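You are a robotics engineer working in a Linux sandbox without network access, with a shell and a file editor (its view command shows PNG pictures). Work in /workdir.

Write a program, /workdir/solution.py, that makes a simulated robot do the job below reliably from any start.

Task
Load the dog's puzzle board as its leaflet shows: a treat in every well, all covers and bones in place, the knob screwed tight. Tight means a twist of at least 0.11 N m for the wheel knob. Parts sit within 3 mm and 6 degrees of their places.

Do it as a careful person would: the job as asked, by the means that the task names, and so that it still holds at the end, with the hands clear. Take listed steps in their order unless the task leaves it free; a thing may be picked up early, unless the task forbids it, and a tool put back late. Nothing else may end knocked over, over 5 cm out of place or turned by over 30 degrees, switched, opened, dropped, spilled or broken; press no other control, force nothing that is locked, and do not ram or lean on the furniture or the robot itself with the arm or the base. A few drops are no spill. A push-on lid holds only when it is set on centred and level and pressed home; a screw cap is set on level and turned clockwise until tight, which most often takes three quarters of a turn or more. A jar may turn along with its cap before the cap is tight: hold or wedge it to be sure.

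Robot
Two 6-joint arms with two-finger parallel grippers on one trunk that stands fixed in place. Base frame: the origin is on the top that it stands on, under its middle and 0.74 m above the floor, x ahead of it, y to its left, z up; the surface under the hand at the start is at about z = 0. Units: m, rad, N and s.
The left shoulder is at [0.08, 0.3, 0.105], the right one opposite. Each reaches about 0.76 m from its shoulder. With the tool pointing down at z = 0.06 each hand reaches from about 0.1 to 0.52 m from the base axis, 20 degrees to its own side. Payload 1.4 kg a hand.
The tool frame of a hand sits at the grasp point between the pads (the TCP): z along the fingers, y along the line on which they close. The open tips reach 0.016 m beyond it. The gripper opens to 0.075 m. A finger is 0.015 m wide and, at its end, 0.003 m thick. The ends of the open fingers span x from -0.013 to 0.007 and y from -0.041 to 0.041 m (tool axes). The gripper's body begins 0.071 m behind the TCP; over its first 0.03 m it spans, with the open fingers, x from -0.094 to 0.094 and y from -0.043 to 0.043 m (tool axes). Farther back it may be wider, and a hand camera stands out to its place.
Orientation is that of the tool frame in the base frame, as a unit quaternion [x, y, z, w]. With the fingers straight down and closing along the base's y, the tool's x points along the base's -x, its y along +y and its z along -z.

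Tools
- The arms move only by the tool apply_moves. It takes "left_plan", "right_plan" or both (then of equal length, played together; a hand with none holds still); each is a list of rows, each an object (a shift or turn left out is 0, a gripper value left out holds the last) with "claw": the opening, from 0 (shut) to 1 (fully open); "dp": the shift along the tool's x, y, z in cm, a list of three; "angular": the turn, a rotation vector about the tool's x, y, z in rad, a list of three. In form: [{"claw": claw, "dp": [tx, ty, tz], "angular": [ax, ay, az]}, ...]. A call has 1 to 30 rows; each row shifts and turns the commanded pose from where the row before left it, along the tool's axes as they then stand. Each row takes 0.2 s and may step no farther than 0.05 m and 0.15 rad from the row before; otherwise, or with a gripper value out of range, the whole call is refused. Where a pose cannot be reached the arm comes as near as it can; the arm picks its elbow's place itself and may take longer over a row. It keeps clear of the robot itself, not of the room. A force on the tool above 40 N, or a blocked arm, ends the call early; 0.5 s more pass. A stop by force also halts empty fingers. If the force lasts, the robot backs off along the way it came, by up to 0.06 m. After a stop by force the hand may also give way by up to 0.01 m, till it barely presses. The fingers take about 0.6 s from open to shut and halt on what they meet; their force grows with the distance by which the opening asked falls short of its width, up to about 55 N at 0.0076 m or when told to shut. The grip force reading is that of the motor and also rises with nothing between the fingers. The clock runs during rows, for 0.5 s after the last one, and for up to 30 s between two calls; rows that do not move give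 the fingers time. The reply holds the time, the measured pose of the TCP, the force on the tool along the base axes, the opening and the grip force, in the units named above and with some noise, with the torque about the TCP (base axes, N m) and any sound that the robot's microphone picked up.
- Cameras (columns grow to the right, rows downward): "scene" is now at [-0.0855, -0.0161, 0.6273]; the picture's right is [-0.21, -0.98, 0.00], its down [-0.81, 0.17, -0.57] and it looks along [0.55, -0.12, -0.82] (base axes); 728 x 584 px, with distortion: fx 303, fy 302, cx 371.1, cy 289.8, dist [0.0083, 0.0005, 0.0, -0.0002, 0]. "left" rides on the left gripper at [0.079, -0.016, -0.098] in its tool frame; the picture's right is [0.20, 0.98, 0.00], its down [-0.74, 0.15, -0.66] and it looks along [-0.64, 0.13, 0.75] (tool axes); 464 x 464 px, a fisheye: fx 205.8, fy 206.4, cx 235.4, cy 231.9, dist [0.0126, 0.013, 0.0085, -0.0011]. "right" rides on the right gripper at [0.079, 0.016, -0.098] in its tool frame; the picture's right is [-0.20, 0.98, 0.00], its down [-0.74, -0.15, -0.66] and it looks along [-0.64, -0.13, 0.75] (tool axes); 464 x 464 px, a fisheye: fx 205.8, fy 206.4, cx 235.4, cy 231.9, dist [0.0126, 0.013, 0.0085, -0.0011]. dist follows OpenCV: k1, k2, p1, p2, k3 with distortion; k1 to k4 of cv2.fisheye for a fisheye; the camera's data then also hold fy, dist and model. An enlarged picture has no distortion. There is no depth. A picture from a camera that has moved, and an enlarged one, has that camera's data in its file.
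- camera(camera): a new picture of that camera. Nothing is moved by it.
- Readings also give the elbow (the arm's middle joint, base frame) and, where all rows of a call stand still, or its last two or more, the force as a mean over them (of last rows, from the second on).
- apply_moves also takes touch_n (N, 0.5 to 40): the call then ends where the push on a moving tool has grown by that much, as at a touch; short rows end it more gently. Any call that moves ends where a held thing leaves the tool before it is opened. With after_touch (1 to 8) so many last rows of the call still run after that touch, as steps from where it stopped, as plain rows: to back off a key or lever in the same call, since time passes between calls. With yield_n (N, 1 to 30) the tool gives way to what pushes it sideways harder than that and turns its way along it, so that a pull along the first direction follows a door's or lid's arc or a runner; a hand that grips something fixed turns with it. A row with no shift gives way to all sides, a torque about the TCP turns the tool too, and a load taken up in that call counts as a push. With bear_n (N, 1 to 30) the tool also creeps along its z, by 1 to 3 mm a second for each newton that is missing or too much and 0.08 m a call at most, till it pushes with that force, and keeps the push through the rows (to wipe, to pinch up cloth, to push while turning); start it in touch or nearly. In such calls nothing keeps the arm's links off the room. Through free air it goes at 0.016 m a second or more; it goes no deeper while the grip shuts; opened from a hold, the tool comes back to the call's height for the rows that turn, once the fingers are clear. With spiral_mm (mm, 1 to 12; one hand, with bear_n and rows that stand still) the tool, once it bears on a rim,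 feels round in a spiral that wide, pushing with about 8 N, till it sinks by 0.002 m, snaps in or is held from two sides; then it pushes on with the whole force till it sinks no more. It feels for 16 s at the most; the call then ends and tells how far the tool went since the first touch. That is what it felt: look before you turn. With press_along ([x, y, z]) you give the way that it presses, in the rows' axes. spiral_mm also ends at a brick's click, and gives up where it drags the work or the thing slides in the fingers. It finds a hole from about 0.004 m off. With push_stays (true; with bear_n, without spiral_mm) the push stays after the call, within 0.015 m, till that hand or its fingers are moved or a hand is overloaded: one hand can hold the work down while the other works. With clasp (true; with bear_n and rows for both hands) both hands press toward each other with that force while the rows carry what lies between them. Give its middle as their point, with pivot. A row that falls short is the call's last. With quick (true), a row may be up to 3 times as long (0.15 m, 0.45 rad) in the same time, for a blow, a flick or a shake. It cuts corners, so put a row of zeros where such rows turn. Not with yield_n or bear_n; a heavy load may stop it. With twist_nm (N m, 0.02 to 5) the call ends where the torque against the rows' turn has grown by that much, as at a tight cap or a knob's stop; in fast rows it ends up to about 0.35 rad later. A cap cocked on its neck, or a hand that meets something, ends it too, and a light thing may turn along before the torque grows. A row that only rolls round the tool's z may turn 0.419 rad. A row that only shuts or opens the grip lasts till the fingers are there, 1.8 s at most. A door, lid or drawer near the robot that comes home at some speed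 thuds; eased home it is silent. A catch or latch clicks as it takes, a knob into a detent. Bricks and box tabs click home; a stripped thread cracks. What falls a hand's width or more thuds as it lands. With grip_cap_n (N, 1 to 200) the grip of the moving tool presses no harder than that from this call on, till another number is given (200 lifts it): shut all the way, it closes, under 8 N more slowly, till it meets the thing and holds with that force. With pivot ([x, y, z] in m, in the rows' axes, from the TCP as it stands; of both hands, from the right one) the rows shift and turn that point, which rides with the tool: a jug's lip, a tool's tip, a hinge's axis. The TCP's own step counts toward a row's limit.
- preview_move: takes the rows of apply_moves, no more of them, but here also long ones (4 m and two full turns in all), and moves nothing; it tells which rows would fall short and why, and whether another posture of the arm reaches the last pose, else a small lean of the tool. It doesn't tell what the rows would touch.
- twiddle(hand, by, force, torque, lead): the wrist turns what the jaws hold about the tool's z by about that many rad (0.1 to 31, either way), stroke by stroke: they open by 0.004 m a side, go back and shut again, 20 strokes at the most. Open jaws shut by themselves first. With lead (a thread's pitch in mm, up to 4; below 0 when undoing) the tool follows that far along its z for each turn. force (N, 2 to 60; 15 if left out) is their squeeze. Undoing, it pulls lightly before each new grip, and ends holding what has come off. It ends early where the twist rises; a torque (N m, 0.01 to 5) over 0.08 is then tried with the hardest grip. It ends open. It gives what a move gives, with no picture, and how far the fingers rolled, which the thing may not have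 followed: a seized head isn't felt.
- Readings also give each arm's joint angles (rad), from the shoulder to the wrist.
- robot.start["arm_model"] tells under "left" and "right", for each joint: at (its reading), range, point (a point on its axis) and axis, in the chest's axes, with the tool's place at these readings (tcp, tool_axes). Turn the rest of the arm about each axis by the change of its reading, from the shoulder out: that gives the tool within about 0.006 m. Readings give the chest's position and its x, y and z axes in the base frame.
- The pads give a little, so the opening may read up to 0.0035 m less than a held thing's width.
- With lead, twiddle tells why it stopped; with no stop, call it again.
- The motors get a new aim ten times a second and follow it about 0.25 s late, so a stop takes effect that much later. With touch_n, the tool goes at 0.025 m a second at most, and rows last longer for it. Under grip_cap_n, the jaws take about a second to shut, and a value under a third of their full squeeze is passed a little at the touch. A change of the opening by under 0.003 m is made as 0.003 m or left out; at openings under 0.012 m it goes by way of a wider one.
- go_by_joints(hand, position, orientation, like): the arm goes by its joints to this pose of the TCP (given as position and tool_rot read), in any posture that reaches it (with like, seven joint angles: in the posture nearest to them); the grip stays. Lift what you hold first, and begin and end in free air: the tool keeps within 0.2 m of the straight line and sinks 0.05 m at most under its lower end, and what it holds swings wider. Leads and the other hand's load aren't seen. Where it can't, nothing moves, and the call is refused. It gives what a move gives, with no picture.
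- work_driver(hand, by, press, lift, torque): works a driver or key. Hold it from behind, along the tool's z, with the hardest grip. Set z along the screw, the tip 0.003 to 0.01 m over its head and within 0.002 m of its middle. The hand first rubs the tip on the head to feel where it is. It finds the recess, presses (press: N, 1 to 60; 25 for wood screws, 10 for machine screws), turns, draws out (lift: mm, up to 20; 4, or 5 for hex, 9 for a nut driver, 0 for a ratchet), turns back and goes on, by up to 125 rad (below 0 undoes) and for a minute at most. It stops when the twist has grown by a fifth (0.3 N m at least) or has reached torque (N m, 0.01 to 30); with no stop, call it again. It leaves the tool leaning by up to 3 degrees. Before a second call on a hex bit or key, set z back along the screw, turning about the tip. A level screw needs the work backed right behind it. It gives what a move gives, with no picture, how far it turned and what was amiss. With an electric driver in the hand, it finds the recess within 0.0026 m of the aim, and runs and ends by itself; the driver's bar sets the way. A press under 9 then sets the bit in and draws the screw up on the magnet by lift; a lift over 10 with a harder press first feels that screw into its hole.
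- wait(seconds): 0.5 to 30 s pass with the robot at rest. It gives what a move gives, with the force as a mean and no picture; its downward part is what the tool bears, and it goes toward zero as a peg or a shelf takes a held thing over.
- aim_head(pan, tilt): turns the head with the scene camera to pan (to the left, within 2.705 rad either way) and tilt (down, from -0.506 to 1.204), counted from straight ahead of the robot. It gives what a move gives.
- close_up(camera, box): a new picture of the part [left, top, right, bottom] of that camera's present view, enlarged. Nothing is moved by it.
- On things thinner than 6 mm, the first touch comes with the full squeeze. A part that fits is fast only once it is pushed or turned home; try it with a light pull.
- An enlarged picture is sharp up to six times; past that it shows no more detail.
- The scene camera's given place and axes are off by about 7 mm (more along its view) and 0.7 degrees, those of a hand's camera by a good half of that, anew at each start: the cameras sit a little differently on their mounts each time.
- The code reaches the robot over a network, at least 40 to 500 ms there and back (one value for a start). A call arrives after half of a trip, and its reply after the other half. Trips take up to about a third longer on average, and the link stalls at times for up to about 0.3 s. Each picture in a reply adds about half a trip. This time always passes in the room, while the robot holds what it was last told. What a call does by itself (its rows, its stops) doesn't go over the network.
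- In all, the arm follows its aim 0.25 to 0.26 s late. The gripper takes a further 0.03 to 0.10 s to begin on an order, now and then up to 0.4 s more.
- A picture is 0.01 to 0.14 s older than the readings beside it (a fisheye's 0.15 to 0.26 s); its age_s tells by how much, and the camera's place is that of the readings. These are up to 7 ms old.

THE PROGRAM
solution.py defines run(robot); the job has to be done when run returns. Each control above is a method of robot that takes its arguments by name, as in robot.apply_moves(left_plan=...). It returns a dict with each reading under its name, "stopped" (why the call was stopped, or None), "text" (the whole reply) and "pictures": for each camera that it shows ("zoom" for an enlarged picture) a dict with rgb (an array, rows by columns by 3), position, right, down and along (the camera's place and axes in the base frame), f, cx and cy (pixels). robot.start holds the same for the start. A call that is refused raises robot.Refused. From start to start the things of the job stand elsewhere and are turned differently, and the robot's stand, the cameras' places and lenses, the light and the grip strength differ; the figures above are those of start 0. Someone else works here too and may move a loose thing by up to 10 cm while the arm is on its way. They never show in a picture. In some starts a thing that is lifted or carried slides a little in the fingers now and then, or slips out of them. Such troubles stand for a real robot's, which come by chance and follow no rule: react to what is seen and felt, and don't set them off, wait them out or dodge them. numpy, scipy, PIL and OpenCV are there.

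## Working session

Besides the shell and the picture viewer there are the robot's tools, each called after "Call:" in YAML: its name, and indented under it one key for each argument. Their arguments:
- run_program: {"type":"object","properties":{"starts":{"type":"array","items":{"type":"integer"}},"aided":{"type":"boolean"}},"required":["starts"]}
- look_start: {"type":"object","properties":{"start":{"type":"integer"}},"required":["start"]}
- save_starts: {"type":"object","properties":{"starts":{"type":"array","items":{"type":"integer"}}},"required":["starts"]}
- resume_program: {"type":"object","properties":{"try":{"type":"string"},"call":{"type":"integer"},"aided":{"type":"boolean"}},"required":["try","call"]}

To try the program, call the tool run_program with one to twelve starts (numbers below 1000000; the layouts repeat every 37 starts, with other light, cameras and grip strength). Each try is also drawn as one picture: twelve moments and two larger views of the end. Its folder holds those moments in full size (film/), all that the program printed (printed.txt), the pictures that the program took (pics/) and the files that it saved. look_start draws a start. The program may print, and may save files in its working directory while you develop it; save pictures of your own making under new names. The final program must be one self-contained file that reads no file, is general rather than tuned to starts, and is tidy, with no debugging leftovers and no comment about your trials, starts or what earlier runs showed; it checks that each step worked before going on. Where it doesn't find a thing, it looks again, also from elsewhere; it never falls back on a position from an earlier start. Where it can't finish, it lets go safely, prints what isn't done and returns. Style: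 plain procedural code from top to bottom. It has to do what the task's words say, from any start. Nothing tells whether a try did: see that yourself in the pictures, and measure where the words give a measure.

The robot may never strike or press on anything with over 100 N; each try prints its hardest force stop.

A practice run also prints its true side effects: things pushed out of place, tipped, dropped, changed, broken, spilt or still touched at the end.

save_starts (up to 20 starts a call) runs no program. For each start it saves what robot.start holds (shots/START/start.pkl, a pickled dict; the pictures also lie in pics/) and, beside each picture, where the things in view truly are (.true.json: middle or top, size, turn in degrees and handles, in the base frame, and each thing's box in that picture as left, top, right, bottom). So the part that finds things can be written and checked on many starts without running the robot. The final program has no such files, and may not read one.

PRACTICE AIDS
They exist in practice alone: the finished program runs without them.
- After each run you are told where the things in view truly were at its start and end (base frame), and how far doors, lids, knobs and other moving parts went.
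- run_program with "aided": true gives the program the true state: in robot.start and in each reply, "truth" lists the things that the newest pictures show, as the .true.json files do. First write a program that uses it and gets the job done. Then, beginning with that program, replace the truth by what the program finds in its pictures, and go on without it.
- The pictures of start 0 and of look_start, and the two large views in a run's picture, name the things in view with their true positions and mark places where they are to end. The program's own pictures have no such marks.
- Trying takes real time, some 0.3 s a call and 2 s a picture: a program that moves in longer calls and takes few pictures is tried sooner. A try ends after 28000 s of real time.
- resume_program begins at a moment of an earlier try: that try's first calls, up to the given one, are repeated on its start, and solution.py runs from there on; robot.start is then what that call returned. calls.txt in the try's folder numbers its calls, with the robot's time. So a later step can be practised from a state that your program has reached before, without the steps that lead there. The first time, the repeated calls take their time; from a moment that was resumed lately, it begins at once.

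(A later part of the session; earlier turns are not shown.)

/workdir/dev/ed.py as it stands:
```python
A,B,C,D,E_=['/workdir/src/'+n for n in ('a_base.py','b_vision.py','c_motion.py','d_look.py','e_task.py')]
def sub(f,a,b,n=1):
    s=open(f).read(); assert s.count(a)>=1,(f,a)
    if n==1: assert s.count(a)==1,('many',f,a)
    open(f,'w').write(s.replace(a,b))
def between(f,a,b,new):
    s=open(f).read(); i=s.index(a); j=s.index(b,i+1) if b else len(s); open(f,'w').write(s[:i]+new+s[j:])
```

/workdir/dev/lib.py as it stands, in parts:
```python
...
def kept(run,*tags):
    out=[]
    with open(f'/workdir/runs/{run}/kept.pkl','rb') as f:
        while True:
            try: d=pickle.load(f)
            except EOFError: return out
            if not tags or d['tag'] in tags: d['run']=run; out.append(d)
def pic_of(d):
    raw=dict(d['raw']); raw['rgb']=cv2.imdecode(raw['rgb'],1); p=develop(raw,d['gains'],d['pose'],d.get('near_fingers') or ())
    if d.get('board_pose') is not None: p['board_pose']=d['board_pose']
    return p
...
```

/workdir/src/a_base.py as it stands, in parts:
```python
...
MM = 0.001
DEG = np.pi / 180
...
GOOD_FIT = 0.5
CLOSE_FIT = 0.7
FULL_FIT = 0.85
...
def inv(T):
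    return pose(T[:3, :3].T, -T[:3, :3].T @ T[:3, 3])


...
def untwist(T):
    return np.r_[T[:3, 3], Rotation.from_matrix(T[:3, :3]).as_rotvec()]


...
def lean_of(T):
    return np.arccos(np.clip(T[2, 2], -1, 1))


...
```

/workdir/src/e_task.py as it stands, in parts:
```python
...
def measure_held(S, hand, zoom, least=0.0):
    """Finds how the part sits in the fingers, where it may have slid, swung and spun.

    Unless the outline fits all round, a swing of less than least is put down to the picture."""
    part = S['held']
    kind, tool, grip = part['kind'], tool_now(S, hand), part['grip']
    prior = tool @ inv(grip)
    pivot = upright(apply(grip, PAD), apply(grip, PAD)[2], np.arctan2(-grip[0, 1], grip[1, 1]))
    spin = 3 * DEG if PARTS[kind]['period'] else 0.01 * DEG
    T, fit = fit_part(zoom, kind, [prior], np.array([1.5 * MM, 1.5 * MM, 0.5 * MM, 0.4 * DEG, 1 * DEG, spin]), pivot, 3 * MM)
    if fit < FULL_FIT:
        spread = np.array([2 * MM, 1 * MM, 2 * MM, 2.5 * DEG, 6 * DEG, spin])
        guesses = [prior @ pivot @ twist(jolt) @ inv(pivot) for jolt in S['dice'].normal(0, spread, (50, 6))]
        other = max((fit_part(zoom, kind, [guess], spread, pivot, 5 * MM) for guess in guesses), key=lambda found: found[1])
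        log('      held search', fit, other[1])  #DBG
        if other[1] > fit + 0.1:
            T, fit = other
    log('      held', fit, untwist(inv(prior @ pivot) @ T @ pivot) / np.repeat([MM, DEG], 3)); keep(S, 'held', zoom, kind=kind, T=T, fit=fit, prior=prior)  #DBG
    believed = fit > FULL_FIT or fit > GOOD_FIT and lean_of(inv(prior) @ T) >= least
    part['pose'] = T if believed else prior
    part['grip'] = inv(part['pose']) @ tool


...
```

```bash
cd /workdir && cat src/e_task.py | sed -n 360,680p
```

```text
    """Brings the held part to a pose in the board's frame. Gives the board's pose as last seen, or None."""
    part = S['held']
    board = None
    for look in range(8):
        if not holding(S, hand):
            return None
        board, miss = sight(S, hand, over)
        if board is None:
            return None
        aside = np.hypot(*miss[:2])
        if aside < play * (1 + look / 5) and abs(miss[2]) < 2.5 * MM and np.linalg.norm(miss[3:]) < 1.5 * DEG:
            break
        if aside > 12 * MM:
            travel(S, hand, above(S, hand, board @ over @ part['grip'], 15 * MM))
        elif not settle(S, hand, board @ over @ part['grip'], play):
            return None
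    return board


def sink(S, hand, board, target, enough):
    """Pushes the held part lightly down to a pose in the board's frame; off a rim it is lifted, nudged and wiggled.

    Tells whether it is seen to end upright and less than enough above that pose. Down in its track a
    slider's outline runs into the dark gap beside it, so there only a plain swing in the fingers is believed."""
    part = S['held']
    nudge = np.zeros(2)
    for push, wiggle in np.array([(6, 0), (8, 1.5), (9, 3), (9, 3)]) * MM:
        deep = raised(board @ target, -push) @ part['grip']
        path = [deep]
        if wiggle:
            x, y, z = (tool_now(S, hand) - deep)[:3, 3]
            aside = shift(x + nudge[0], y + nudge[1], 0) @ deep
            circle = [shift(*point) @ aside for point in ring(wiggle, count=8)]
            path = [raised(tool_now(S, hand), 4 * MM), raised(aside, z + 6 * MM), aside] + circle + path
        press(S, hand, path)
        if not holding(S, hand):
            return False
        board, miss = sight(S, hand, target, 7 * DEG if part['kind'] == 'slider' else 0.0)
        if board is None:
            return False
        level = np.linalg.norm(miss[3:]) < 4 * DEG
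        if level and miss[2] < 0.7 * min(enough, 4 * MM):
            return True
        nudge = (board @ target)[:2, :2] @ (30 * MM * np.array([miss[4], -miss[3]]) - 2 * miss[:2])
        nudge *= min(1, 7 * MM / np.linalg.norm(nudge))
    return miss[2] < enough and (level or part['kind'] == 'wheel')


def fit_in(S, hand, place):
    """Carries the held part to its place and lowers it in. Tells whether it went in."""
    part = S['held']
    kind = part['kind']
    poses = [place['release']]
    if kind == 'slider':
        poses.append(place['rest'])
    if kind == 'knob':
        poses += [turned(place['release'], -turn) for turn in TURNS[1:7]]
    for _ in range(4):
        turn = best_turn(S, hand, part, [S['board'] @ T for T in poses]) if holding(S, hand) else None
        if turn is None:
            return False
        target = turned(place['release'], turn)
        over = raised(target, place['lift'])
        miss = untwist(inv(S['board'] @ over) @ part['pose'])
        if np.hypot(*miss[:2]) > 10 * MM or abs(miss[5]) > 5 * DEG:
            travel(S, hand, above(S, hand, S['board'] @ over @ part['grip'], 15 * MM))
        board = line_up(S, hand, over, place['play'])
        if not holding(S, hand):
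            return False
        if board is None:
            survey(S)
        elif kind == 'treat':
            settle(S, hand, board @ target @ part['grip'], 1.5 * MM, 3)
            return holding(S, hand)
        elif sink(S, hand, board, target, {'wheel': POST_TOP - 8 * MM, 'knob': 2.6 * MM}.get(kind, 4 * MM)):
            return True
        elif holding(S, hand):
            log('   STUCK', place['name'])  #DBG
            straight(S, hand, raised(tool_now(S, hand), (board @ over - part['pose'])[2, 3] + 5 * MM))
    return False


def caught(S, part, place):
    """Whether a part has gone so far into its place that it has to be taken on and can't be lifted."""
    T = inv(S['board']) @ part['pose']
    x, y, z = (T - place['release'])[:3, 3]
    if part['kind'] == 'slider':
        return abs(x) < 5 * MM and z < 7 * MM and 6 * MM < y < 0.06 or sits('slider', T, place['release'])
    return part['kind'] == 'knob' and np.hypot(x, y) < 5 * MM and z < 3 * MM


def slide(S, hand, goal):
    """Slides the held slider along its track to y = goal, in steps too short to shove the board.

    Tells whether it got there."""
    start = tool_now(S, hand)
    way = goal - local(S['board'], (start @ inv(S['held']['grip']))[:2, 3])[1]
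    along = np.sign(way) * S['board'][:3, 1]
    gone, stalls = 0.0, 0
    while gone < abs(way) - 0.5 * MM and stalls < 2:
        press(S, hand, [shift(*along * min(gone + 11 * MM, abs(way) + 6 * MM)) @ raised(start, -1 * MM)], 4 * MM)
        before, gone = gone, (tool_now(S, hand) - start)[:3, 3] @ along
        stalls = stalls + 1 if gone < before + 1.5 * MM else 0
    log('     slid', gone / MM, 'of', way / MM)  #DBG
    return gone > abs(way) - 3 * MM


def push_home(S, hand):
    """Lets the held slider drop flat and pushes it under the rails; if it jams, it is drawn back."""
    jaws(S, hand, PARTS['slider']['width'] + 4 * MM)
    jaws(S, hand, 0, 8)
    if not slide(S, hand, TRACK_END):
        slide(S, hand, TRACK_MOUTH)


def stroke_yaws(S, hand, yaw):
    """The held knob's yaws in the board's frame, clockwise, on the longest stroke through yaw that the hand can make."""
    part = S['held']
    yaws = yaw - np.arange(-40, 41) * 5 * DEG
    tools = np.array([S['board'] @ upright(POST, KNOB_HOME, a) @ part['grip'] for a in yaws])
    cost = strain(S, hand, tools, part['width'] + 2 * FINGER_GAP, KNOB_ON - KNOB_HOME, part, 0.8)
    runs = ndimage.label((cost < min(cost[40], 5) + 2.5) | (yaws == yaws[40]))[0]
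    return yaws[runs == runs[40]]


def turn_knob(S, hand, tools, limit=None):
    """Turns the knob through a list of tool poses. Gives how many were passed and the twist against the last.

    With a limit it goes step by step and stops where the twist reaches that; else a rise of the twist ends it."""
    path = [joints_for(S, hand, T) for T in tools]
    aim = None
    for steps in [path] if limit is None else [[q] for q in path]:
        ran = follow(S, hand, steps, aim=aim, twist_nm=TIGHT if limit is None else 3 * TIGHT)
        aim = steps[-1] if ran else None
        felt = S['now'][hand + '_moment'][2]
        if limit is not None and (felt >= limit or not ran):
            break
    passed = 1 + int(np.argmin([abs(q - joints_now(S, hand)).max() for q in path]))
    if aim is not None:
        follow(S, hand, [joints_now(S, hand)], aim=aim)
    return passed, felt


def screw_on(S, hand):
    """Turns the knob, held on the post, clockwise stroke by stroke. Tells whether it got tight."""
    part = S['held']
    start = inv(S['board']) @ part['pose']
    yaw = yaw_of(start)
    yaws = stroke_yaws(S, hand, yaw)
    stroke = yaws[yaws < yaw - DEG]
    turns, idle, limit = 0.0, [0.05], None

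    def tool_at(yaw, push=0.0):
        height = max(min(start[2, 3], KNOB_ON) - THREAD_PITCH * turns, KNOB_HOME)
        return S['board'] @ upright(POST, height - push, yaw) @ part['grip']

    for _ in range(70 if len(yaws) > 6 else 0):
        if len(stroke):
            passed, felt = turn_knob(S, hand, [tool_at(a, 2 * MM) for a in stroke], limit)
            turns += passed * 5 / 360
            log('     stroke', passed * 5, 'of', len(stroke) * 5, 'turns', turns, 'felt', felt, limit, S['now'][hand + '_contact_force'], versus(S, 'knob', tool_now(S, hand) @ inv(part['grip'])))  #DBG
            yaw = stroke[passed - 1]
            if limit is not None and felt >= limit:
                return True
            limit = np.median(idle) + TIGHT if passed < len(stroke) - 1 or felt > np.median(idle) + 0.5 * TIGHT else None
            idle.append(np.clip(felt, 0, 0.15))
        if turns > 11:
            break
        jaws(S, hand, part['width'] + 2 * FINGER_GAP)
        follow(S, hand, [joints_for(S, hand, tool_at(a)) for a in yaws[yaws > yaw - DEG][::-1]])
        board_from_hand(S, [photograph(S, hand)], upright(POST, KNOB_HOME))
        settle(S, hand, tool_at(yaws[0]), 1 * MM, 3)
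        if abs(jaws(S, hand, 0, PARTS['knob']['force']) - part['width']) > 4 * MM:
            break
        stroke = yaws[1:] if limit is None else yaws[1:13]
    return False


def spin_wheel(S, place, part):
    """Turns the wheel, which spins under its knob, toward its place by shutting the fingers round one of its ribs."""
    yaw = yaw_of(inv(S['board']) @ part['pose'])
    step = np.clip(-yaw, -15 * DEG, 15 * DEG)
    opening = RIB_WIDTH + 2 * (RIB_RADIUS * abs(np.tan(step)) + FINGER_GAP)
    pinches = np.reshape([upright(POST, -1 * MM, yaw + step + spoke) @ shift(RIB_RADIUS, 0, 0) @ GRIPS['wheel'][:, ::18]
                          for spoke in SPOKES], (-1, 4, 4))
    costs = np.array([strain(S, hand, S['board'] @ pinches, opening, 15 * MM, part) for hand in HANDS])
    costs += ((np.pi - np.arccos(pinches[:, 2, 2])) / (14 * DEG)) ** 2
    side, k = np.unravel_index(costs.argmin(), costs.shape)
    hand, pinch = HANDS[side], pinches[k]
    log('   spin wheel', hand, yaw / DEG, costs.min())  #DBG
    if not np.isfinite(costs.min()):
        raise Unfinished('the ribs of the wheel are out of reach')
    if travel(S, hand, above(S, hand, S['board'] @ pinch, LOOK), opening):
        for height in (15 * MM, 0.0):
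            board = board_from_hand(S, [photograph(S, hand)], pinch)
            if board is None or not settle(S, hand, raised(board @ pinch, height), 0.5 * MM):
                break
        else:
            jaws(S, hand, 0, 6)
            log('    pinched', S['now'][hand + '_grip_width'] / MM)  #DBG
            jaws(S, hand, opening)
    withdraw(S, hand, 15 * MM)
    inspect(S, hand, place)


# ---------------------------------------------------------------- the job

def attempt(S, place):
    """One go at a place: fetches a part or takes up the one that lies there, fits it in and inspects it."""
    kind = place['kind']
    part, hand, grip, spot = choose(S, place)
    expected = part['pose']
    if not travel(S, hand, above(S, hand, expected @ grip, LOOK), FULL_OPENING):
        forget(S, part)
        return
    if near(S, part, place):
        part = inspect(S, hand, place)
        if part is None or part['place']:
            return
        part['pose'] = same_way(kind, part['pose'], expected)
    elif not find_again(S, hand, part):
        S['shunned'][hand].append(expected @ grip)
        return
    begun = caught(S, part, place)
    if not take_hold(S, hand, part, grip):
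        return
    if not begun:
        withdraw(S, hand, clearing(part['kind']))
        if part['kind'] in FALLS and holding(S, hand):
            stand_up(S, hand)
        if spot is not None and holding(S, hand):
            set_down(S, hand, spot)
        if part['kind'] in FALLS or spot is not None or not fit_in(S, hand, place):
            put_aside(S, hand)
            return
    if kind == 'slider':
        push_home(S, hand)
    if kind == 'knob':
        S['tight'] = screw_on(S, hand)
    let_go(S, hand)
    inspect(S, hand, place)


def load(S, place):
    """Puts a part in its place and makes sure of it, looking and trying again where that goes wrong."""
    kind = place['kind']
    for _ in range(12):
        checkpoint(S, place['name'])  #DBG
        if missing(S, kind):
            survey(S)
            inspect(S, 'scene', place)
        if missing(S, kind):
            look_at(S, place)
            search(S, kind)
        spun = [part for part in loose_ones(S, kind) if kind == 'wheel' and S['tight']]
        if spun:
            spin_wheel(S, place, spun[0])
        elif not filled(S, place):
            attempt(S, place)
        if filled(S, place):
            return
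    raise Unfinished(f'the {place["name"]} would not go in')


def audit(S, stage):
    """Looks over some places once more, from the head and in doubt from nearer, and puts right what is amiss."""
    for _ in range(3):
        checkpoint(S, 'audit')  #DBG
        survey(S)
        for place in stage:
            inspect(S, 'scene', place)
        for place in stage:
            if not filled(S, place):
                look_at(S, place)
        amiss = [place for place in stage if not filled(S, place)]
        if not amiss:
            return
        for place in amiss:
            load(S, place)


def prepare(S):
    """Clears the head camera's view, finds the things and learns the arms' errors."""
    if RESUME: return  #DBG
    robot = S['robot']
    S['lenses'] = robot.start['pictures']
    S['gains'] = {camera: cast_gains(raw) for camera, raw in S['lenses'].items()}
    for hand in HANDS:
        park(S, hand)
    order(S, 'aim_head', pan=0.0, tilt=1.0)
    S['head'] = given_pose(robot.camera(camera='scene')['pictures']['scene'])
    survey(S)
    calibrate(S)
    survey(S)


def run(robot):
    S = dict(robot=robot, now=robot.start, errors={hand: ERRORS_MEAN.copy() for hand in HANDS}, places=places(),
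             shunned={hand: [] for hand in HANDS}, board=None, parts=[], held=None, out=None, tight=False,
             dice=np.random.default_rng(0))
    if RESUME: resumed(S)  #DBG
    trouble = 'not seen to sit right'
    try:
        prepare(S)
        for stage in (S['places'][:len(WELLS)], S['places'][len(WELLS):]):
            if RESUME and stage[0]['kind'] == 'treat' and filled(S, S['places'][7]): continue  #DBG
            for place in stage:
                if RESUME and filled(S, place): continue  #DBG
                load(S, place)
            audit(S, stage)
    except (Unfinished, robot.Refused) as reason:
        trouble = reason
    if S['out']:
        put_aside(S, S['out'])
        park(S, S['out'])
    undone = [place['name'] for place in S['places'] if not filled(S, place)]
    if undone:
        log('UNFINISHED', undone, trouble)  #DBG
        print(f'Not done: {", ".join(undone)} ({trouble}).')
    log('END', S['now']['time_s'], time.process_time())  #DBG
```

```bash
cd /workdir && cat dev/held_eval.py; cat build.sh resume.sh
```

```text
from lib import *
import lib,glob
for pat in sys.argv[1:]:
  for r in sorted(glob.glob(f'/workdir/runs/{pat}')):
    r=r.split('/')[-1]; n=0
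    for d in kept(r,'held'):
        moved=untwist(inv(d['prior'])@d['T'])/np.repeat([MM,DEG],3)
        if d['fit']>0.85 and abs(moved).max()<2.5: continue
        p=pic_of(d); kind=d['kind']
        S=dict(dice=np.random.default_rng(0),held=dict(kind=kind,grip=inv(d['prior'])@d['tool'],pose=d['prior'])); lib.tool_now=lambda S,h: d['tool']
        got={}; lib.keep=lambda S,tag,pic,**m: got.update(m)
        t=time.time(); measure_held(S,d['hand'],p)
        f=lambda T: np.r_[(inv(d['board_pose'])@T)[2,3]/MM,lean_of(inv(d['board_pose'])@T)/DEG].round(1)
        print(r[4:],kind,d['n'],round(d['fit'],2),'->',round(got['fit'],2),'z,lean prior',f(d['prior']),'old',f(d['T']),'new',f(got['T']),'d',(untwist(inv(d['T'])@got['T'])/np.repeat([MM,DEG],3)).round(1),round(time.time()-t,1),flush=True)
#!/bin/bash
# build.sh [final] [extra file]
cd /workdir
if [ "$1" = final ]; then cat src/[a-z]_*.py | grep -v '#DBG$' > solution.py; else cat src/[a-z]_*.py $1 > solution.py; fi
python -m pyflakes solution.py 2>/dev/null; python -c "import ast;ast.parse(open('solution.py').read())"; wc -l solution.py
#!/bin/bash
# resume.sh run call [extra file]
cd /workdir; ./build.sh $3
python - "$1" "$2" <<'PY'
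import sys,base64
b=base64.b64encode(open(f'runs/{sys.argv[1]}/states/{sys.argv[2]}','rb').read()).decode()
s=open('solution.py').read().replace('RESUME = None  #DBG',f'RESUME = "{b}"  #DBG'); open('solution.py','w').write(s); print(len(b))
PY
```

```bash
cd /workdir && python - <<'EOF'
import sys; sys.path.insert(0,'dev')
from ed import *
sub(E_,"""    if fit < FULL_FIT:
        spread = np.array([2 * MM, 1 * MM, 2 * MM, 2.5 * DEG, 6 * DEG, spin])""","""    if fit < (FULL_FIT if kind == 'slider' else CLOSE_FIT):
        spread = np.array([2 * MM, 1 * MM, 2 * MM, 2.5 * DEG, 6 * DEG, spin])""")
sub(E_,"""    Unless the outline fits all round, a swing of less than least is put down to the picture.\"\"\"""","""    A swing of less than least, or of half that where the outline fits all round, is put down to the picture.\"\"\"""")
sub(E_,"""    believed = fit > FULL_FIT or fit > GOOD_FIT and lean_of(inv(prior) @ T) >= least
""","""    believed = fit > GOOD_FIT and lean_of(inv(prior) @ T) >= (least / 2 if fit > FULL_FIT else least)
""")
EOF
./build.sh
cat > dev/held_eval2.py <<'EOF'
from lib import *
import lib,glob
for pat in sys.argv[1:]:
  for r in sorted(glob.glob(f'/workdir/runs/{pat}')):
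    r=r.split('/')[-1]; n=0
    for d in kept(r,'held'):
        moved=untwist(inv(d['prior'])@d['T'])/np.repeat([MM,DEG],3)
        if d['kind']=='slider' and abs(moved[3:5]).max()<4.5: continue
        if d['fit']>0.72 and abs(moved[3:5]).max()<4.5: continue
        p=pic_of(d); kind=d['kind']
        S=dict(dice=np.random.default_rng(0),held=dict(kind=kind,grip=inv(d['prior'])@d['tool'],pose=d['prior'])); lib.tool_now=lambda S,h: d['tool']
        got={}; lib.keep=lambda S,tag,pic,**m: got.update(m)
        t=time.time(); measure_held(S,d['hand'],p)
        dd=(untwist(inv(d['T'])@got['T'])/np.repeat([MM,DEG],3))
        n+=1
        if abs(dd).max()<1.5 and abs(d['fit']-got['fit'])<0.1: continue
        print(r[:3],r[9:],kind,d['n'],round(d['fit'],2),'->',round(got['fit'],2),'old lean',round(lean_of(inv(d['prior'])@d['T'])/DEG,1),'new',round(lean_of(inv(d['prior'])@got['T'])/DEG,1),'dmm',np.linalg.norm(dd[:3]).round(1),flush=True)
    print(r,n,end='; ')
EOF
cd dev && timeout 550 python held_eval2.py "032*" "030*" 2>&1 | tail -70
```

```text
2267 solution.py
032_start43 3; 032 74 slider 248 0.64 -> 0.96 old lean 6.7 new 5.8 dmm 3.0
032_start74 4; 032_start75 1; 032_start77 0; 032_start79 2; 032_start82 0; 032 83 cup 213 0.39 -> 0.45 old lean 9.4 new 1.1 dmm 7.3
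032_start83 6; 032_start84 1; 032_start87 3; 032_start89 1; 032_start91 4; 032_start92 0; 030_start39 1; 030_start40 0; 030_start41 2; 030_start43 0; 030_start44 0; 030_start45 0; 030_start48 0; 030_start49 1; 030_start51 5; 030 53 slider 240 0.6 -> 0.86 old lean 6.9 new 2.2 dmm 1.4
030_start53 3; 030_start55 0; 030_start56 0; 
```

```bash
cd /workdir/dev && timeout 400 python held_eval2.py "023*" 2>&1 | tail -20
```

```text
023_start0 1; 023_start1 1; 023 10 cup 228 0.63 -> 0.78 old lean 2.2 new 2.1 dmm 1.7
023_start10 2; 023_start13 5; 023_start14 2; 023_start15 4; 023 16 slider 228 0.6 -> 0.75 old lean 4.9 new 2.4 dmm 6.6
023_start16 2; 023 17 bone 290 0.19 -> 0.09 old lean 20.7 new 0.1 dmm 4.9
023_start17 3; 023_start18 0; 023_start19 0; 023_start5 1; 023 9 cup 203 0.34 -> 0.51 old lean 0.4 new 1.6 dmm 0.8
023 9 cup 205 0.39 -> 0.52 old lean 6.8 new 3.8 dmm 3.0
023_start9 4; 
```

```bash
cd /workdir && cat src/c_motion.py
```

```text
# ---------------------------------------------------------------- what is in the way

def finger(side, opening):
    """Points on a finger in the tool's frame."""
    return np.array([(x, side * (opening / MM / 2 + y), z) for z, x_from, x_to, thick in FINGER
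                     for x in np.linspace(x_from, x_to, 4) for y in (0, thick)]) * MM


def hand_points(hand, opening):
    """Points on the hand in the tool's frame, and the extra room that each has to stand for."""
    fingers = np.vstack([finger(side, opening) for side in (-1, 1)])
    body = np.vstack([box(np.linspace(-94, 10, 6), np.linspace(-43, 43, 5), [-71]), box([-94], (-43, 43), [-105]),
                      box((40, 62, 79, 95), np.array([-17, 0, 17]) - 16 * SIDE[hand], (-76, -115)),
                      box((-84, -4), (-40, 40), (-166, -240))]) * MM
    return np.vstack([fingers, body]), np.r_[np.zeros(len(fingers)), np.full(len(body), 12 * MM)]


def envelope(kind, T, margin):
    """Points round a part at the pose T."""
    shape = PARTS[kind]
    return apply(T, np.vstack([ring(shape['radius'] + margin, z, count=12) for z in (0, shape['height'])]))


def ground(S, xy, margin=0.0):
    """The height of table, tray and board at places in the base frame."""
    height = np.maximum(BOARD_TOP + relief(local(S['board'], xy), margin), 0)
    beyond = (abs(local(S['tray'], xy)) - TRAY_HALF).max(-1) - margin
    return np.maximum(height, np.where(beyond > 0, 0, np.where(beyond > -12 * MM - 2 * margin, TRAY_RIM, TRAY_FLOOR)))


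def skyline(S, xy, margin, skip=None):
    """The height of all known things but the part skip, each taken as wider by margin."""
    height = ground(S, xy, margin)
    for part in S['parts']:
        if part is not skip:
            shape = PARTS[part['kind']]
            T = part['pose']
            off = distance(xy, T[:2, 3]) - margin
            steps = [(shape['radius'], shape['height'])]
            if part['kind'] in ('wheel', 'slider'):
                steps = [(shape['radius'], 9 * MM), (shape['width'] / 2, shape['height'])]
            for radius, top in steps:
                height = np.where(off < radius, np.maximum(height, T[2, 3] + top), height)
    return height


def intrusion(S, hand, points):
    """For each set of points, how deep it reaches over other people's things or into the robot's own room."""
    xy, z = points[..., :2], points[..., 2]
    cells = (xy - [MAP_X[0], MAP_Y[0]]) / MAP_CELL
    strange = sample(S['clutter'], cells[..., ::-1]) + 15 * MM
    other = FOOT['left' if hand == 'right' else 'right']
    parked = 0.075 - np.hypot(np.maximum(xy[..., 0] - np.where(z > 0.3, 0.28, other[0]), 0), xy[..., 1] - other[1])
    own = 0.065 - distance(xy, FOOT[hand])
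    mast = 0.05 - np.hypot(xy[..., 0] - 0.01 + 0.2 * z, xy[..., 1])
    return np.maximum(np.max([strange, 3 * parked, 3 * own, 3 * mast], 0).max(-1), 0)


def wall_gap(S, hand, q, points):
    """For each posture, with its points on the hand, how far hand and elbow stay from the table's two ends."""
    elbow = 0.02 + 0.264 * np.sin(q[:, 1]) - 0.06 * np.maximum(np.cos(q[:, 1] + q[:, 2]), 0) - 0.045
    corners = FOOT[hand][1] + (elbow * np.sin(q[:, 0]))[:, None] + np.cos(q[:, :1]) * [-0.045, 0.045]
    y = np.hstack([corners, points[..., 1]])
    return np.minimum(y - S['walls'][0], S['walls'][1] - y).min(1)


def body_gap(hand, q):
    """For each set of joint readings, how far the hand stays from the mast and from each arm's foot and upper arm."""
    upper, fore, wrist = (Rotation.from_euler('ZY', np.c_[q[:, 0], pitch]) for pitch in np.cumsum(q[:, 1:4], 1).T)
    outward = np.c_[np.cos(q[:, 0]), np.sin(q[:, 0]), np.zeros(len(q))]
    shoulder = FOOT[hand] + 0.02 * outward
    elbow = shoulder + upper.apply([0, 0, 0.264])
    centre = elbow + fore.apply([-0.06, 0, 0.245]) + wrist.apply([0, 0, 0.074])
    axes = (wrist * Rotation.from_euler('XZ', q[:, 4:])).as_matrix()
    balls = centre[:, None] + (HAND_BALLS[:, :3] * MM + WRIST_TO_TCP) @ np.swapaxes(axes, 1, 2)
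    other = FOOT[hand] * [1, -1, 1]
    rods = [(np.array([0.035, 0, 0]), np.array([-0.175, 0, 0.5]), 0.022),
            (FOOT[hand] - [0.032, 0, 0.105], FOOT[hand] - [0, 0, 0.038] - 0.068 * outward, 0.107), (shoulder, elbow, 0.036),
            (other - [0.032, 0, 0.105], other - [0.068, 0, 0.038], 0.107), (other + [0.02, 0, 0], other + [-0.13, 0, 0.22], 0.036)]
    gaps = []
    for a, b, radius in rods:
        toward, along = balls - a[..., None, :], (b - a)[..., None, :]
        share = np.clip((toward * along).sum(-1) / (along * along).sum(-1), 0, 1)
        gaps.append(np.linalg.norm(toward - share[..., None] * along, axis=-1) - radius - HAND_BALLS[:, 3] * MM)
    return np.min(gaps, (0, 2))


def strain(S, hand, tools, opening, rise, skip=None, caution=1.0):
    """How awkward each of many tool poses is, with a lift by rise; inf where it can't be had.

    Poses like those at which the hand has failed before count as more awkward."""
    offsets = S['errors'][hand][:6]
    q = backward(hand, tools)
    room = np.minimum(joint_room(q - offsets), joint_room(backward(hand, raised(tools, rise)) - offsets))
    able = room > 0.06 * caution
    cost = np.where(able, 8 * np.maximum(0.2 - room, 0), np.inf)
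    if able.any():
        points, extra = hand_points(hand, opening)
        points = spread_out(tools[able], points)
        for margin, price in ((1.5 * MM * caution, 5), (4 * MM, 0.7), (9 * MM, 0.5)):
            gap = (points[..., 2] - skyline(S, points[..., :2], margin + extra, skip) - extra / 2).min(1)
            cost[able] += price * np.clip((2 * MM - gap) / (2 * MM), 0, 1 if price < 1 else 5)
            if price > 1 and caution == 1:
                cost[able] += np.where(gap < 0.5 * MM, np.inf, 0)
        depth = intrusion(S, hand, points)
        gap = wall_gap(S, hand, q[able], points)
        cost[able] += np.where((depth > 0.06) | (gap < 8 * MM * caution), np.inf, depth / (6 * MM) + 3 * ramp(gap, 0.03, 0))
        cost[able] += 16 * ramp(body_gap(hand, q[able] - offsets), 22 * MM, -18 * MM) ** 2
    for T in S['shunned'][hand]:
        unlike = np.sum((tools - T)[:, :3] ** 2 * [8, 8, 8, 1600], (1, 2))
        cost += 5 * np.exp(-unlike)
    return cost


# ---------------------------------------------------------------- moving an arm

def order(S, control, **arguments):
    """Gives the robot an order and keeps its readings. Tells whether it ran to its end."""
    S['now'] = getattr(S['robot'], control)(**arguments)
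    if S['now']['stopped']: log('   STOPPED', control, S['now']['time_s'], S['now']['stopped'])  #DBG
    if 'sound' in S['now']['text'] or 'heard' in S['now']['text']: log('   TEXT', [l for l in S['now']['text'].split('\n') if 'sound' in l or 'heard' in l])  #DBG
    S['calls'] = S.get('calls', 0) + 1  #DBG
    w = [(t['yaw'], t['centre']) for t in S['now'].get('truth', []) if t['name'] == 'puzzle wheel']  #DBG
    if w and w[0][1][2] > 0.04 and w[0][1][2] < 0.046 and S['tight'] and w != S.get('w'): log('   WHEEL', S['now']['time_s'], S['calls'] + S['pics'], w); S['w'] = w  #DBG
    return not S['now']['stopped']


def reading(S, hand):
    return pose(Rotation.from_quat(S['now'][hand + '_tool_rot']).as_matrix(), S['now'][hand + '_position'])


def joints_now(S, hand):
    return backward(hand, reading(S, hand))


def tool_now(S, hand):
    return true_tool(hand, S['errors'][hand], joints_now(S, hand))


def jaws(S, hand, opening, force=200):
    """Opens or shuts the fingers and gives the width at which they stand."""
    rows = [{'claw': float(np.clip(opening / FULL_OPENING, 0, 1))}, {'dp': [0, 0, 0]}]
    order(S, 'apply_moves', grip_cap_n=force, **{hand + '_plan': rows})
    return S['now'][hand + '_grip_width']


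def follow(S, hand, path, opening=None, aim=None, **options):
    """Takes the arm through a list of joint readings, a row for each, and lets it come to rest.

    aim is the posture that the arm was last told to take, if something has kept it from there."""
    poses = [reading(S, hand) if aim is None else forward(hand, aim)] + [forward(hand, q) for q in path]
    rows = []
    for before, after in zip(poses, poses[1:]):
        step = untwist(inv(before) @ after)
        pieces = int(max(np.linalg.norm(step[:3]) / 0.048, np.linalg.norm(step[3:]) / 0.145)) + 1
        for k in range(pieces):
            turned = twist(step * k / pieces)[:3, :3]
            rows.append({'dp': (100 * step[:3] @ turned / pieces).tolist(), 'angular': (step[3:] / pieces).tolist()})
    rows += [{'dp': [0, 0, 0]}, {'dp': [0, 0, 0]}]
    if opening is not None:
        rows[0]['claw'] = float(min(opening / FULL_OPENING, 1))
    return all(order(S, 'apply_moves', **{hand + '_plan': rows[k:k + 30]}, **options) for k in range(0, len(rows), 30))


def lines(S, hand, corners, pace):
    """Joint readings, pace apart, that take the tool in straight lines through a list of poses."""
    path = []
    for start, end in zip([tool_now(S, hand)] + corners, corners):
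        step = untwist(inv(start) @ end)
        count = int(max(np.linalg.norm(step[:3]) / pace, np.linalg.norm(step[3:]) / 0.1)) + 1
        path += [joints_for(S, hand, start @ twist(step * (k + 1) / count)) for k in range(count)]
    return list(np.clip(path, JOINT_LOW, JOINT_HIGH))


def straight(S, hand, T, pace=10 * MM, **options):
    return follow(S, hand, lines(S, hand, [T], pace), **options)


def press(S, hand, corners, pace=2.5 * MM):
    """Aims the tool at poses that it may be kept from, then eases off where it has got to."""
    path = lines(S, hand, corners, pace)
    if follow(S, hand, path):
        log('      pressed', (tool_now(S, hand)[:3, 3] - corners[-1][:3, 3]) / MM, S['now'][hand + '_contact_force'])  #DBG
        follow(S, hand, [joints_now(S, hand)], aim=path[-1])


def settle(S, hand, T, within=0.7 * MM, tries=4):
    """Moves the tool to the pose T and takes out what the joints' friction leaves. Tells whether the way was free."""
    lead = np.zeros(3)
    for _ in range(tries):
        if not straight(S, hand, T):
            return False
        now = tool_now(S, hand)
        log('      settle', (now[:3, 3] - T[:3, 3]) / MM, untwist(inv(T) @ now)[3:] / DEG)  #DBG
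        if apart(now, T) < within and abs(now[2, 3] - T[2, 3]) < max(within, 1 * MM):
            break
        lead += T[:3, 3] - now[:3, 3]
        if np.linalg.norm(lead) > 11 * MM:
            log('   BLOCKED', lead / MM, S['now'][hand + '_contact_force'], body_gap(hand, joints_now(S, hand)[None]) / MM)  #DBG
            S['shunned'][hand].append(T)
            follow(S, hand, [joints_now(S, hand)], aim=joints_for(S, hand, shift(*lead) @ now))
            return False
    return True


def through(hand, corners):
    """Joint readings, a row apart, that lead gently from each of a list of postures to the next."""
    path = []
    for a, b in zip(corners, corners[1:]):
        poses = [forward(hand, q) for q in np.linspace(a, b, 5)]
        steps = np.array([untwist(inv(A) @ B) for A, B in zip(poses, poses[1:])])
        count = int(5 * max(np.linalg.norm(steps[:, :3], axis=1).max() / 0.045,
                            np.linalg.norm(steps[:, 3:], axis=1).max() / 0.14)) + 1
        t = np.arange(1, count + 1) / count
        path += [a + (b - a) * share for share in t - 0.04 * np.sin(2 * np.pi * t)]
    return path


def above(S, hand, T, height):
    """The joint readings that put the tool that high over the pose T, leaning outward where they must."""
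    T = raised(T, height)
    outward = np.arctan2(*(T[1::-1, 3] - FOOT[hand][1::-1]))
    postures = []
    for lean in np.arange(0, 40, 3) * DEG:
        R = rz(outward) @ ry(-lean) @ rz(-outward) @ T[:3, :3]
        postures.append(joints_for(S, hand, pose(R, T[:3, 3])))
        if joint_room(postures[-1]) > 0.03:
            break
    return np.clip(max(postures, key=joint_room), JOINT_LOW + 0.02, JOINT_HIGH - 0.02)


def lifted(S, hand, q, height):
    """The posture q with the tool brought up to at least that height."""
    T = true_tool(hand, S['errors'][hand], q)
    return q if T[2, 3] >= height else above(S, hand, T, height - T[2, 3])


def travel(S, hand, goal, opening=None):
    """Takes the arm to the joint readings goal, as low as is safe for the hand and what it holds."""
    if S['out'] not in (None, hand):
        park(S, S['out'])
    S['out'] = hand
    part = S['held']
    points, extra = hand_points(hand, opening or S['now'][hand + '_grip_width'])
    if part:
        rim = envelope(part['kind'], inv(part['grip']), 0)
        points, extra = np.vstack([points, rim]), np.r_[extra, np.full(len(rim), 10 * MM)]
    start = joints_now(S, hand)
    best = (np.inf, None)
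    for drawn_in in (0.0, 0.5, 1.0):
        for height in np.arange(0.06, 0.2, 0.015):
            a, b = lifted(S, hand, start, height), lifted(S, hand, goal, height)
            inner = [np.r_[q[0], q[1:4] + drawn_in * (DRAWN_IN - q[1:4]), q[4:]] for q in (a, b)]
            corners = [start]
            for q in (a, *inner, b, goal):
                if abs(q - corners[-1]).max() > 1e-6:
                    corners.append(q)
            postures = np.vstack([np.linspace(p, q, int(abs(q - p).max() / 0.08) + 2)
                                  for p, q in zip(corners, corners[1:] or corners)])
            swept = spread_out(np.array([true_tool(hand, S['errors'][hand], q, np.full(4, 1.0)) for q in postures]), points)
            gap = swept[..., 2] - np.maximum(skyline(S, swept[..., :2], 12 * MM + extra, part), PARTS['cup']['height'])
            shortfall = np.maximum(18 * MM - gap.min(1), 0) + intrusion(S, hand, swept)
            shortfall += 3 * np.maximum(20 * MM - wall_gap(S, hand, postures, swept), 0)
            shortfall += np.maximum(5 * MM - body_gap(hand, postures), 0)
            unavoidable = np.maximum(shortfall[0] - 5 * MM * np.arange(len(postures)),
                                     shortfall[-1] - 5 * MM * np.arange(len(postures))[::-1])
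            risk = np.maximum(shortfall - np.maximum(unavoidable, 0), 0).max()
            cost = risk + 0.02 * height + 0.004 * drawn_in
            if cost < best[0]:
                best = (cost, corners, risk, height, drawn_in)
            if risk == 0:
                break
        if best[2] == 0:
            break
    log('    travel', hand, 'risk', best[2] / MM, 'height', best[3], 'in', best[4])  #DBG
    done = follow(S, hand, through(hand, best[1]), opening)
    log('      miss', (reading(S, hand)[:3, 3] - forward(hand, goal)[:3, 3]) / MM, (joints_now(S, hand) - goal) / DEG)  #DBG
    return done


def park(S, hand):
    """Draws the arm up, out of the other arm's way and out of the head camera's view."""
    for inward in np.array([70, 35, 0]) * DEG:
        if abs(joints_now(S, hand) - PARKED).max() < 0.08:
            break
        if -SIDE[hand] * joints_now(S, hand)[0] > inward + 5 * DEG:
            travel(S, hand, np.r_[-SIDE[hand] * inward, DRAWN_IN, 0, 0])
        start = joints_now(S, hand)
        follow(S, hand, through(hand, [start, lifted(S, hand, start, 0.14), np.r_[start[0], RAISED[1:]], RAISED, PARKED]))
    S['out'] = None
```

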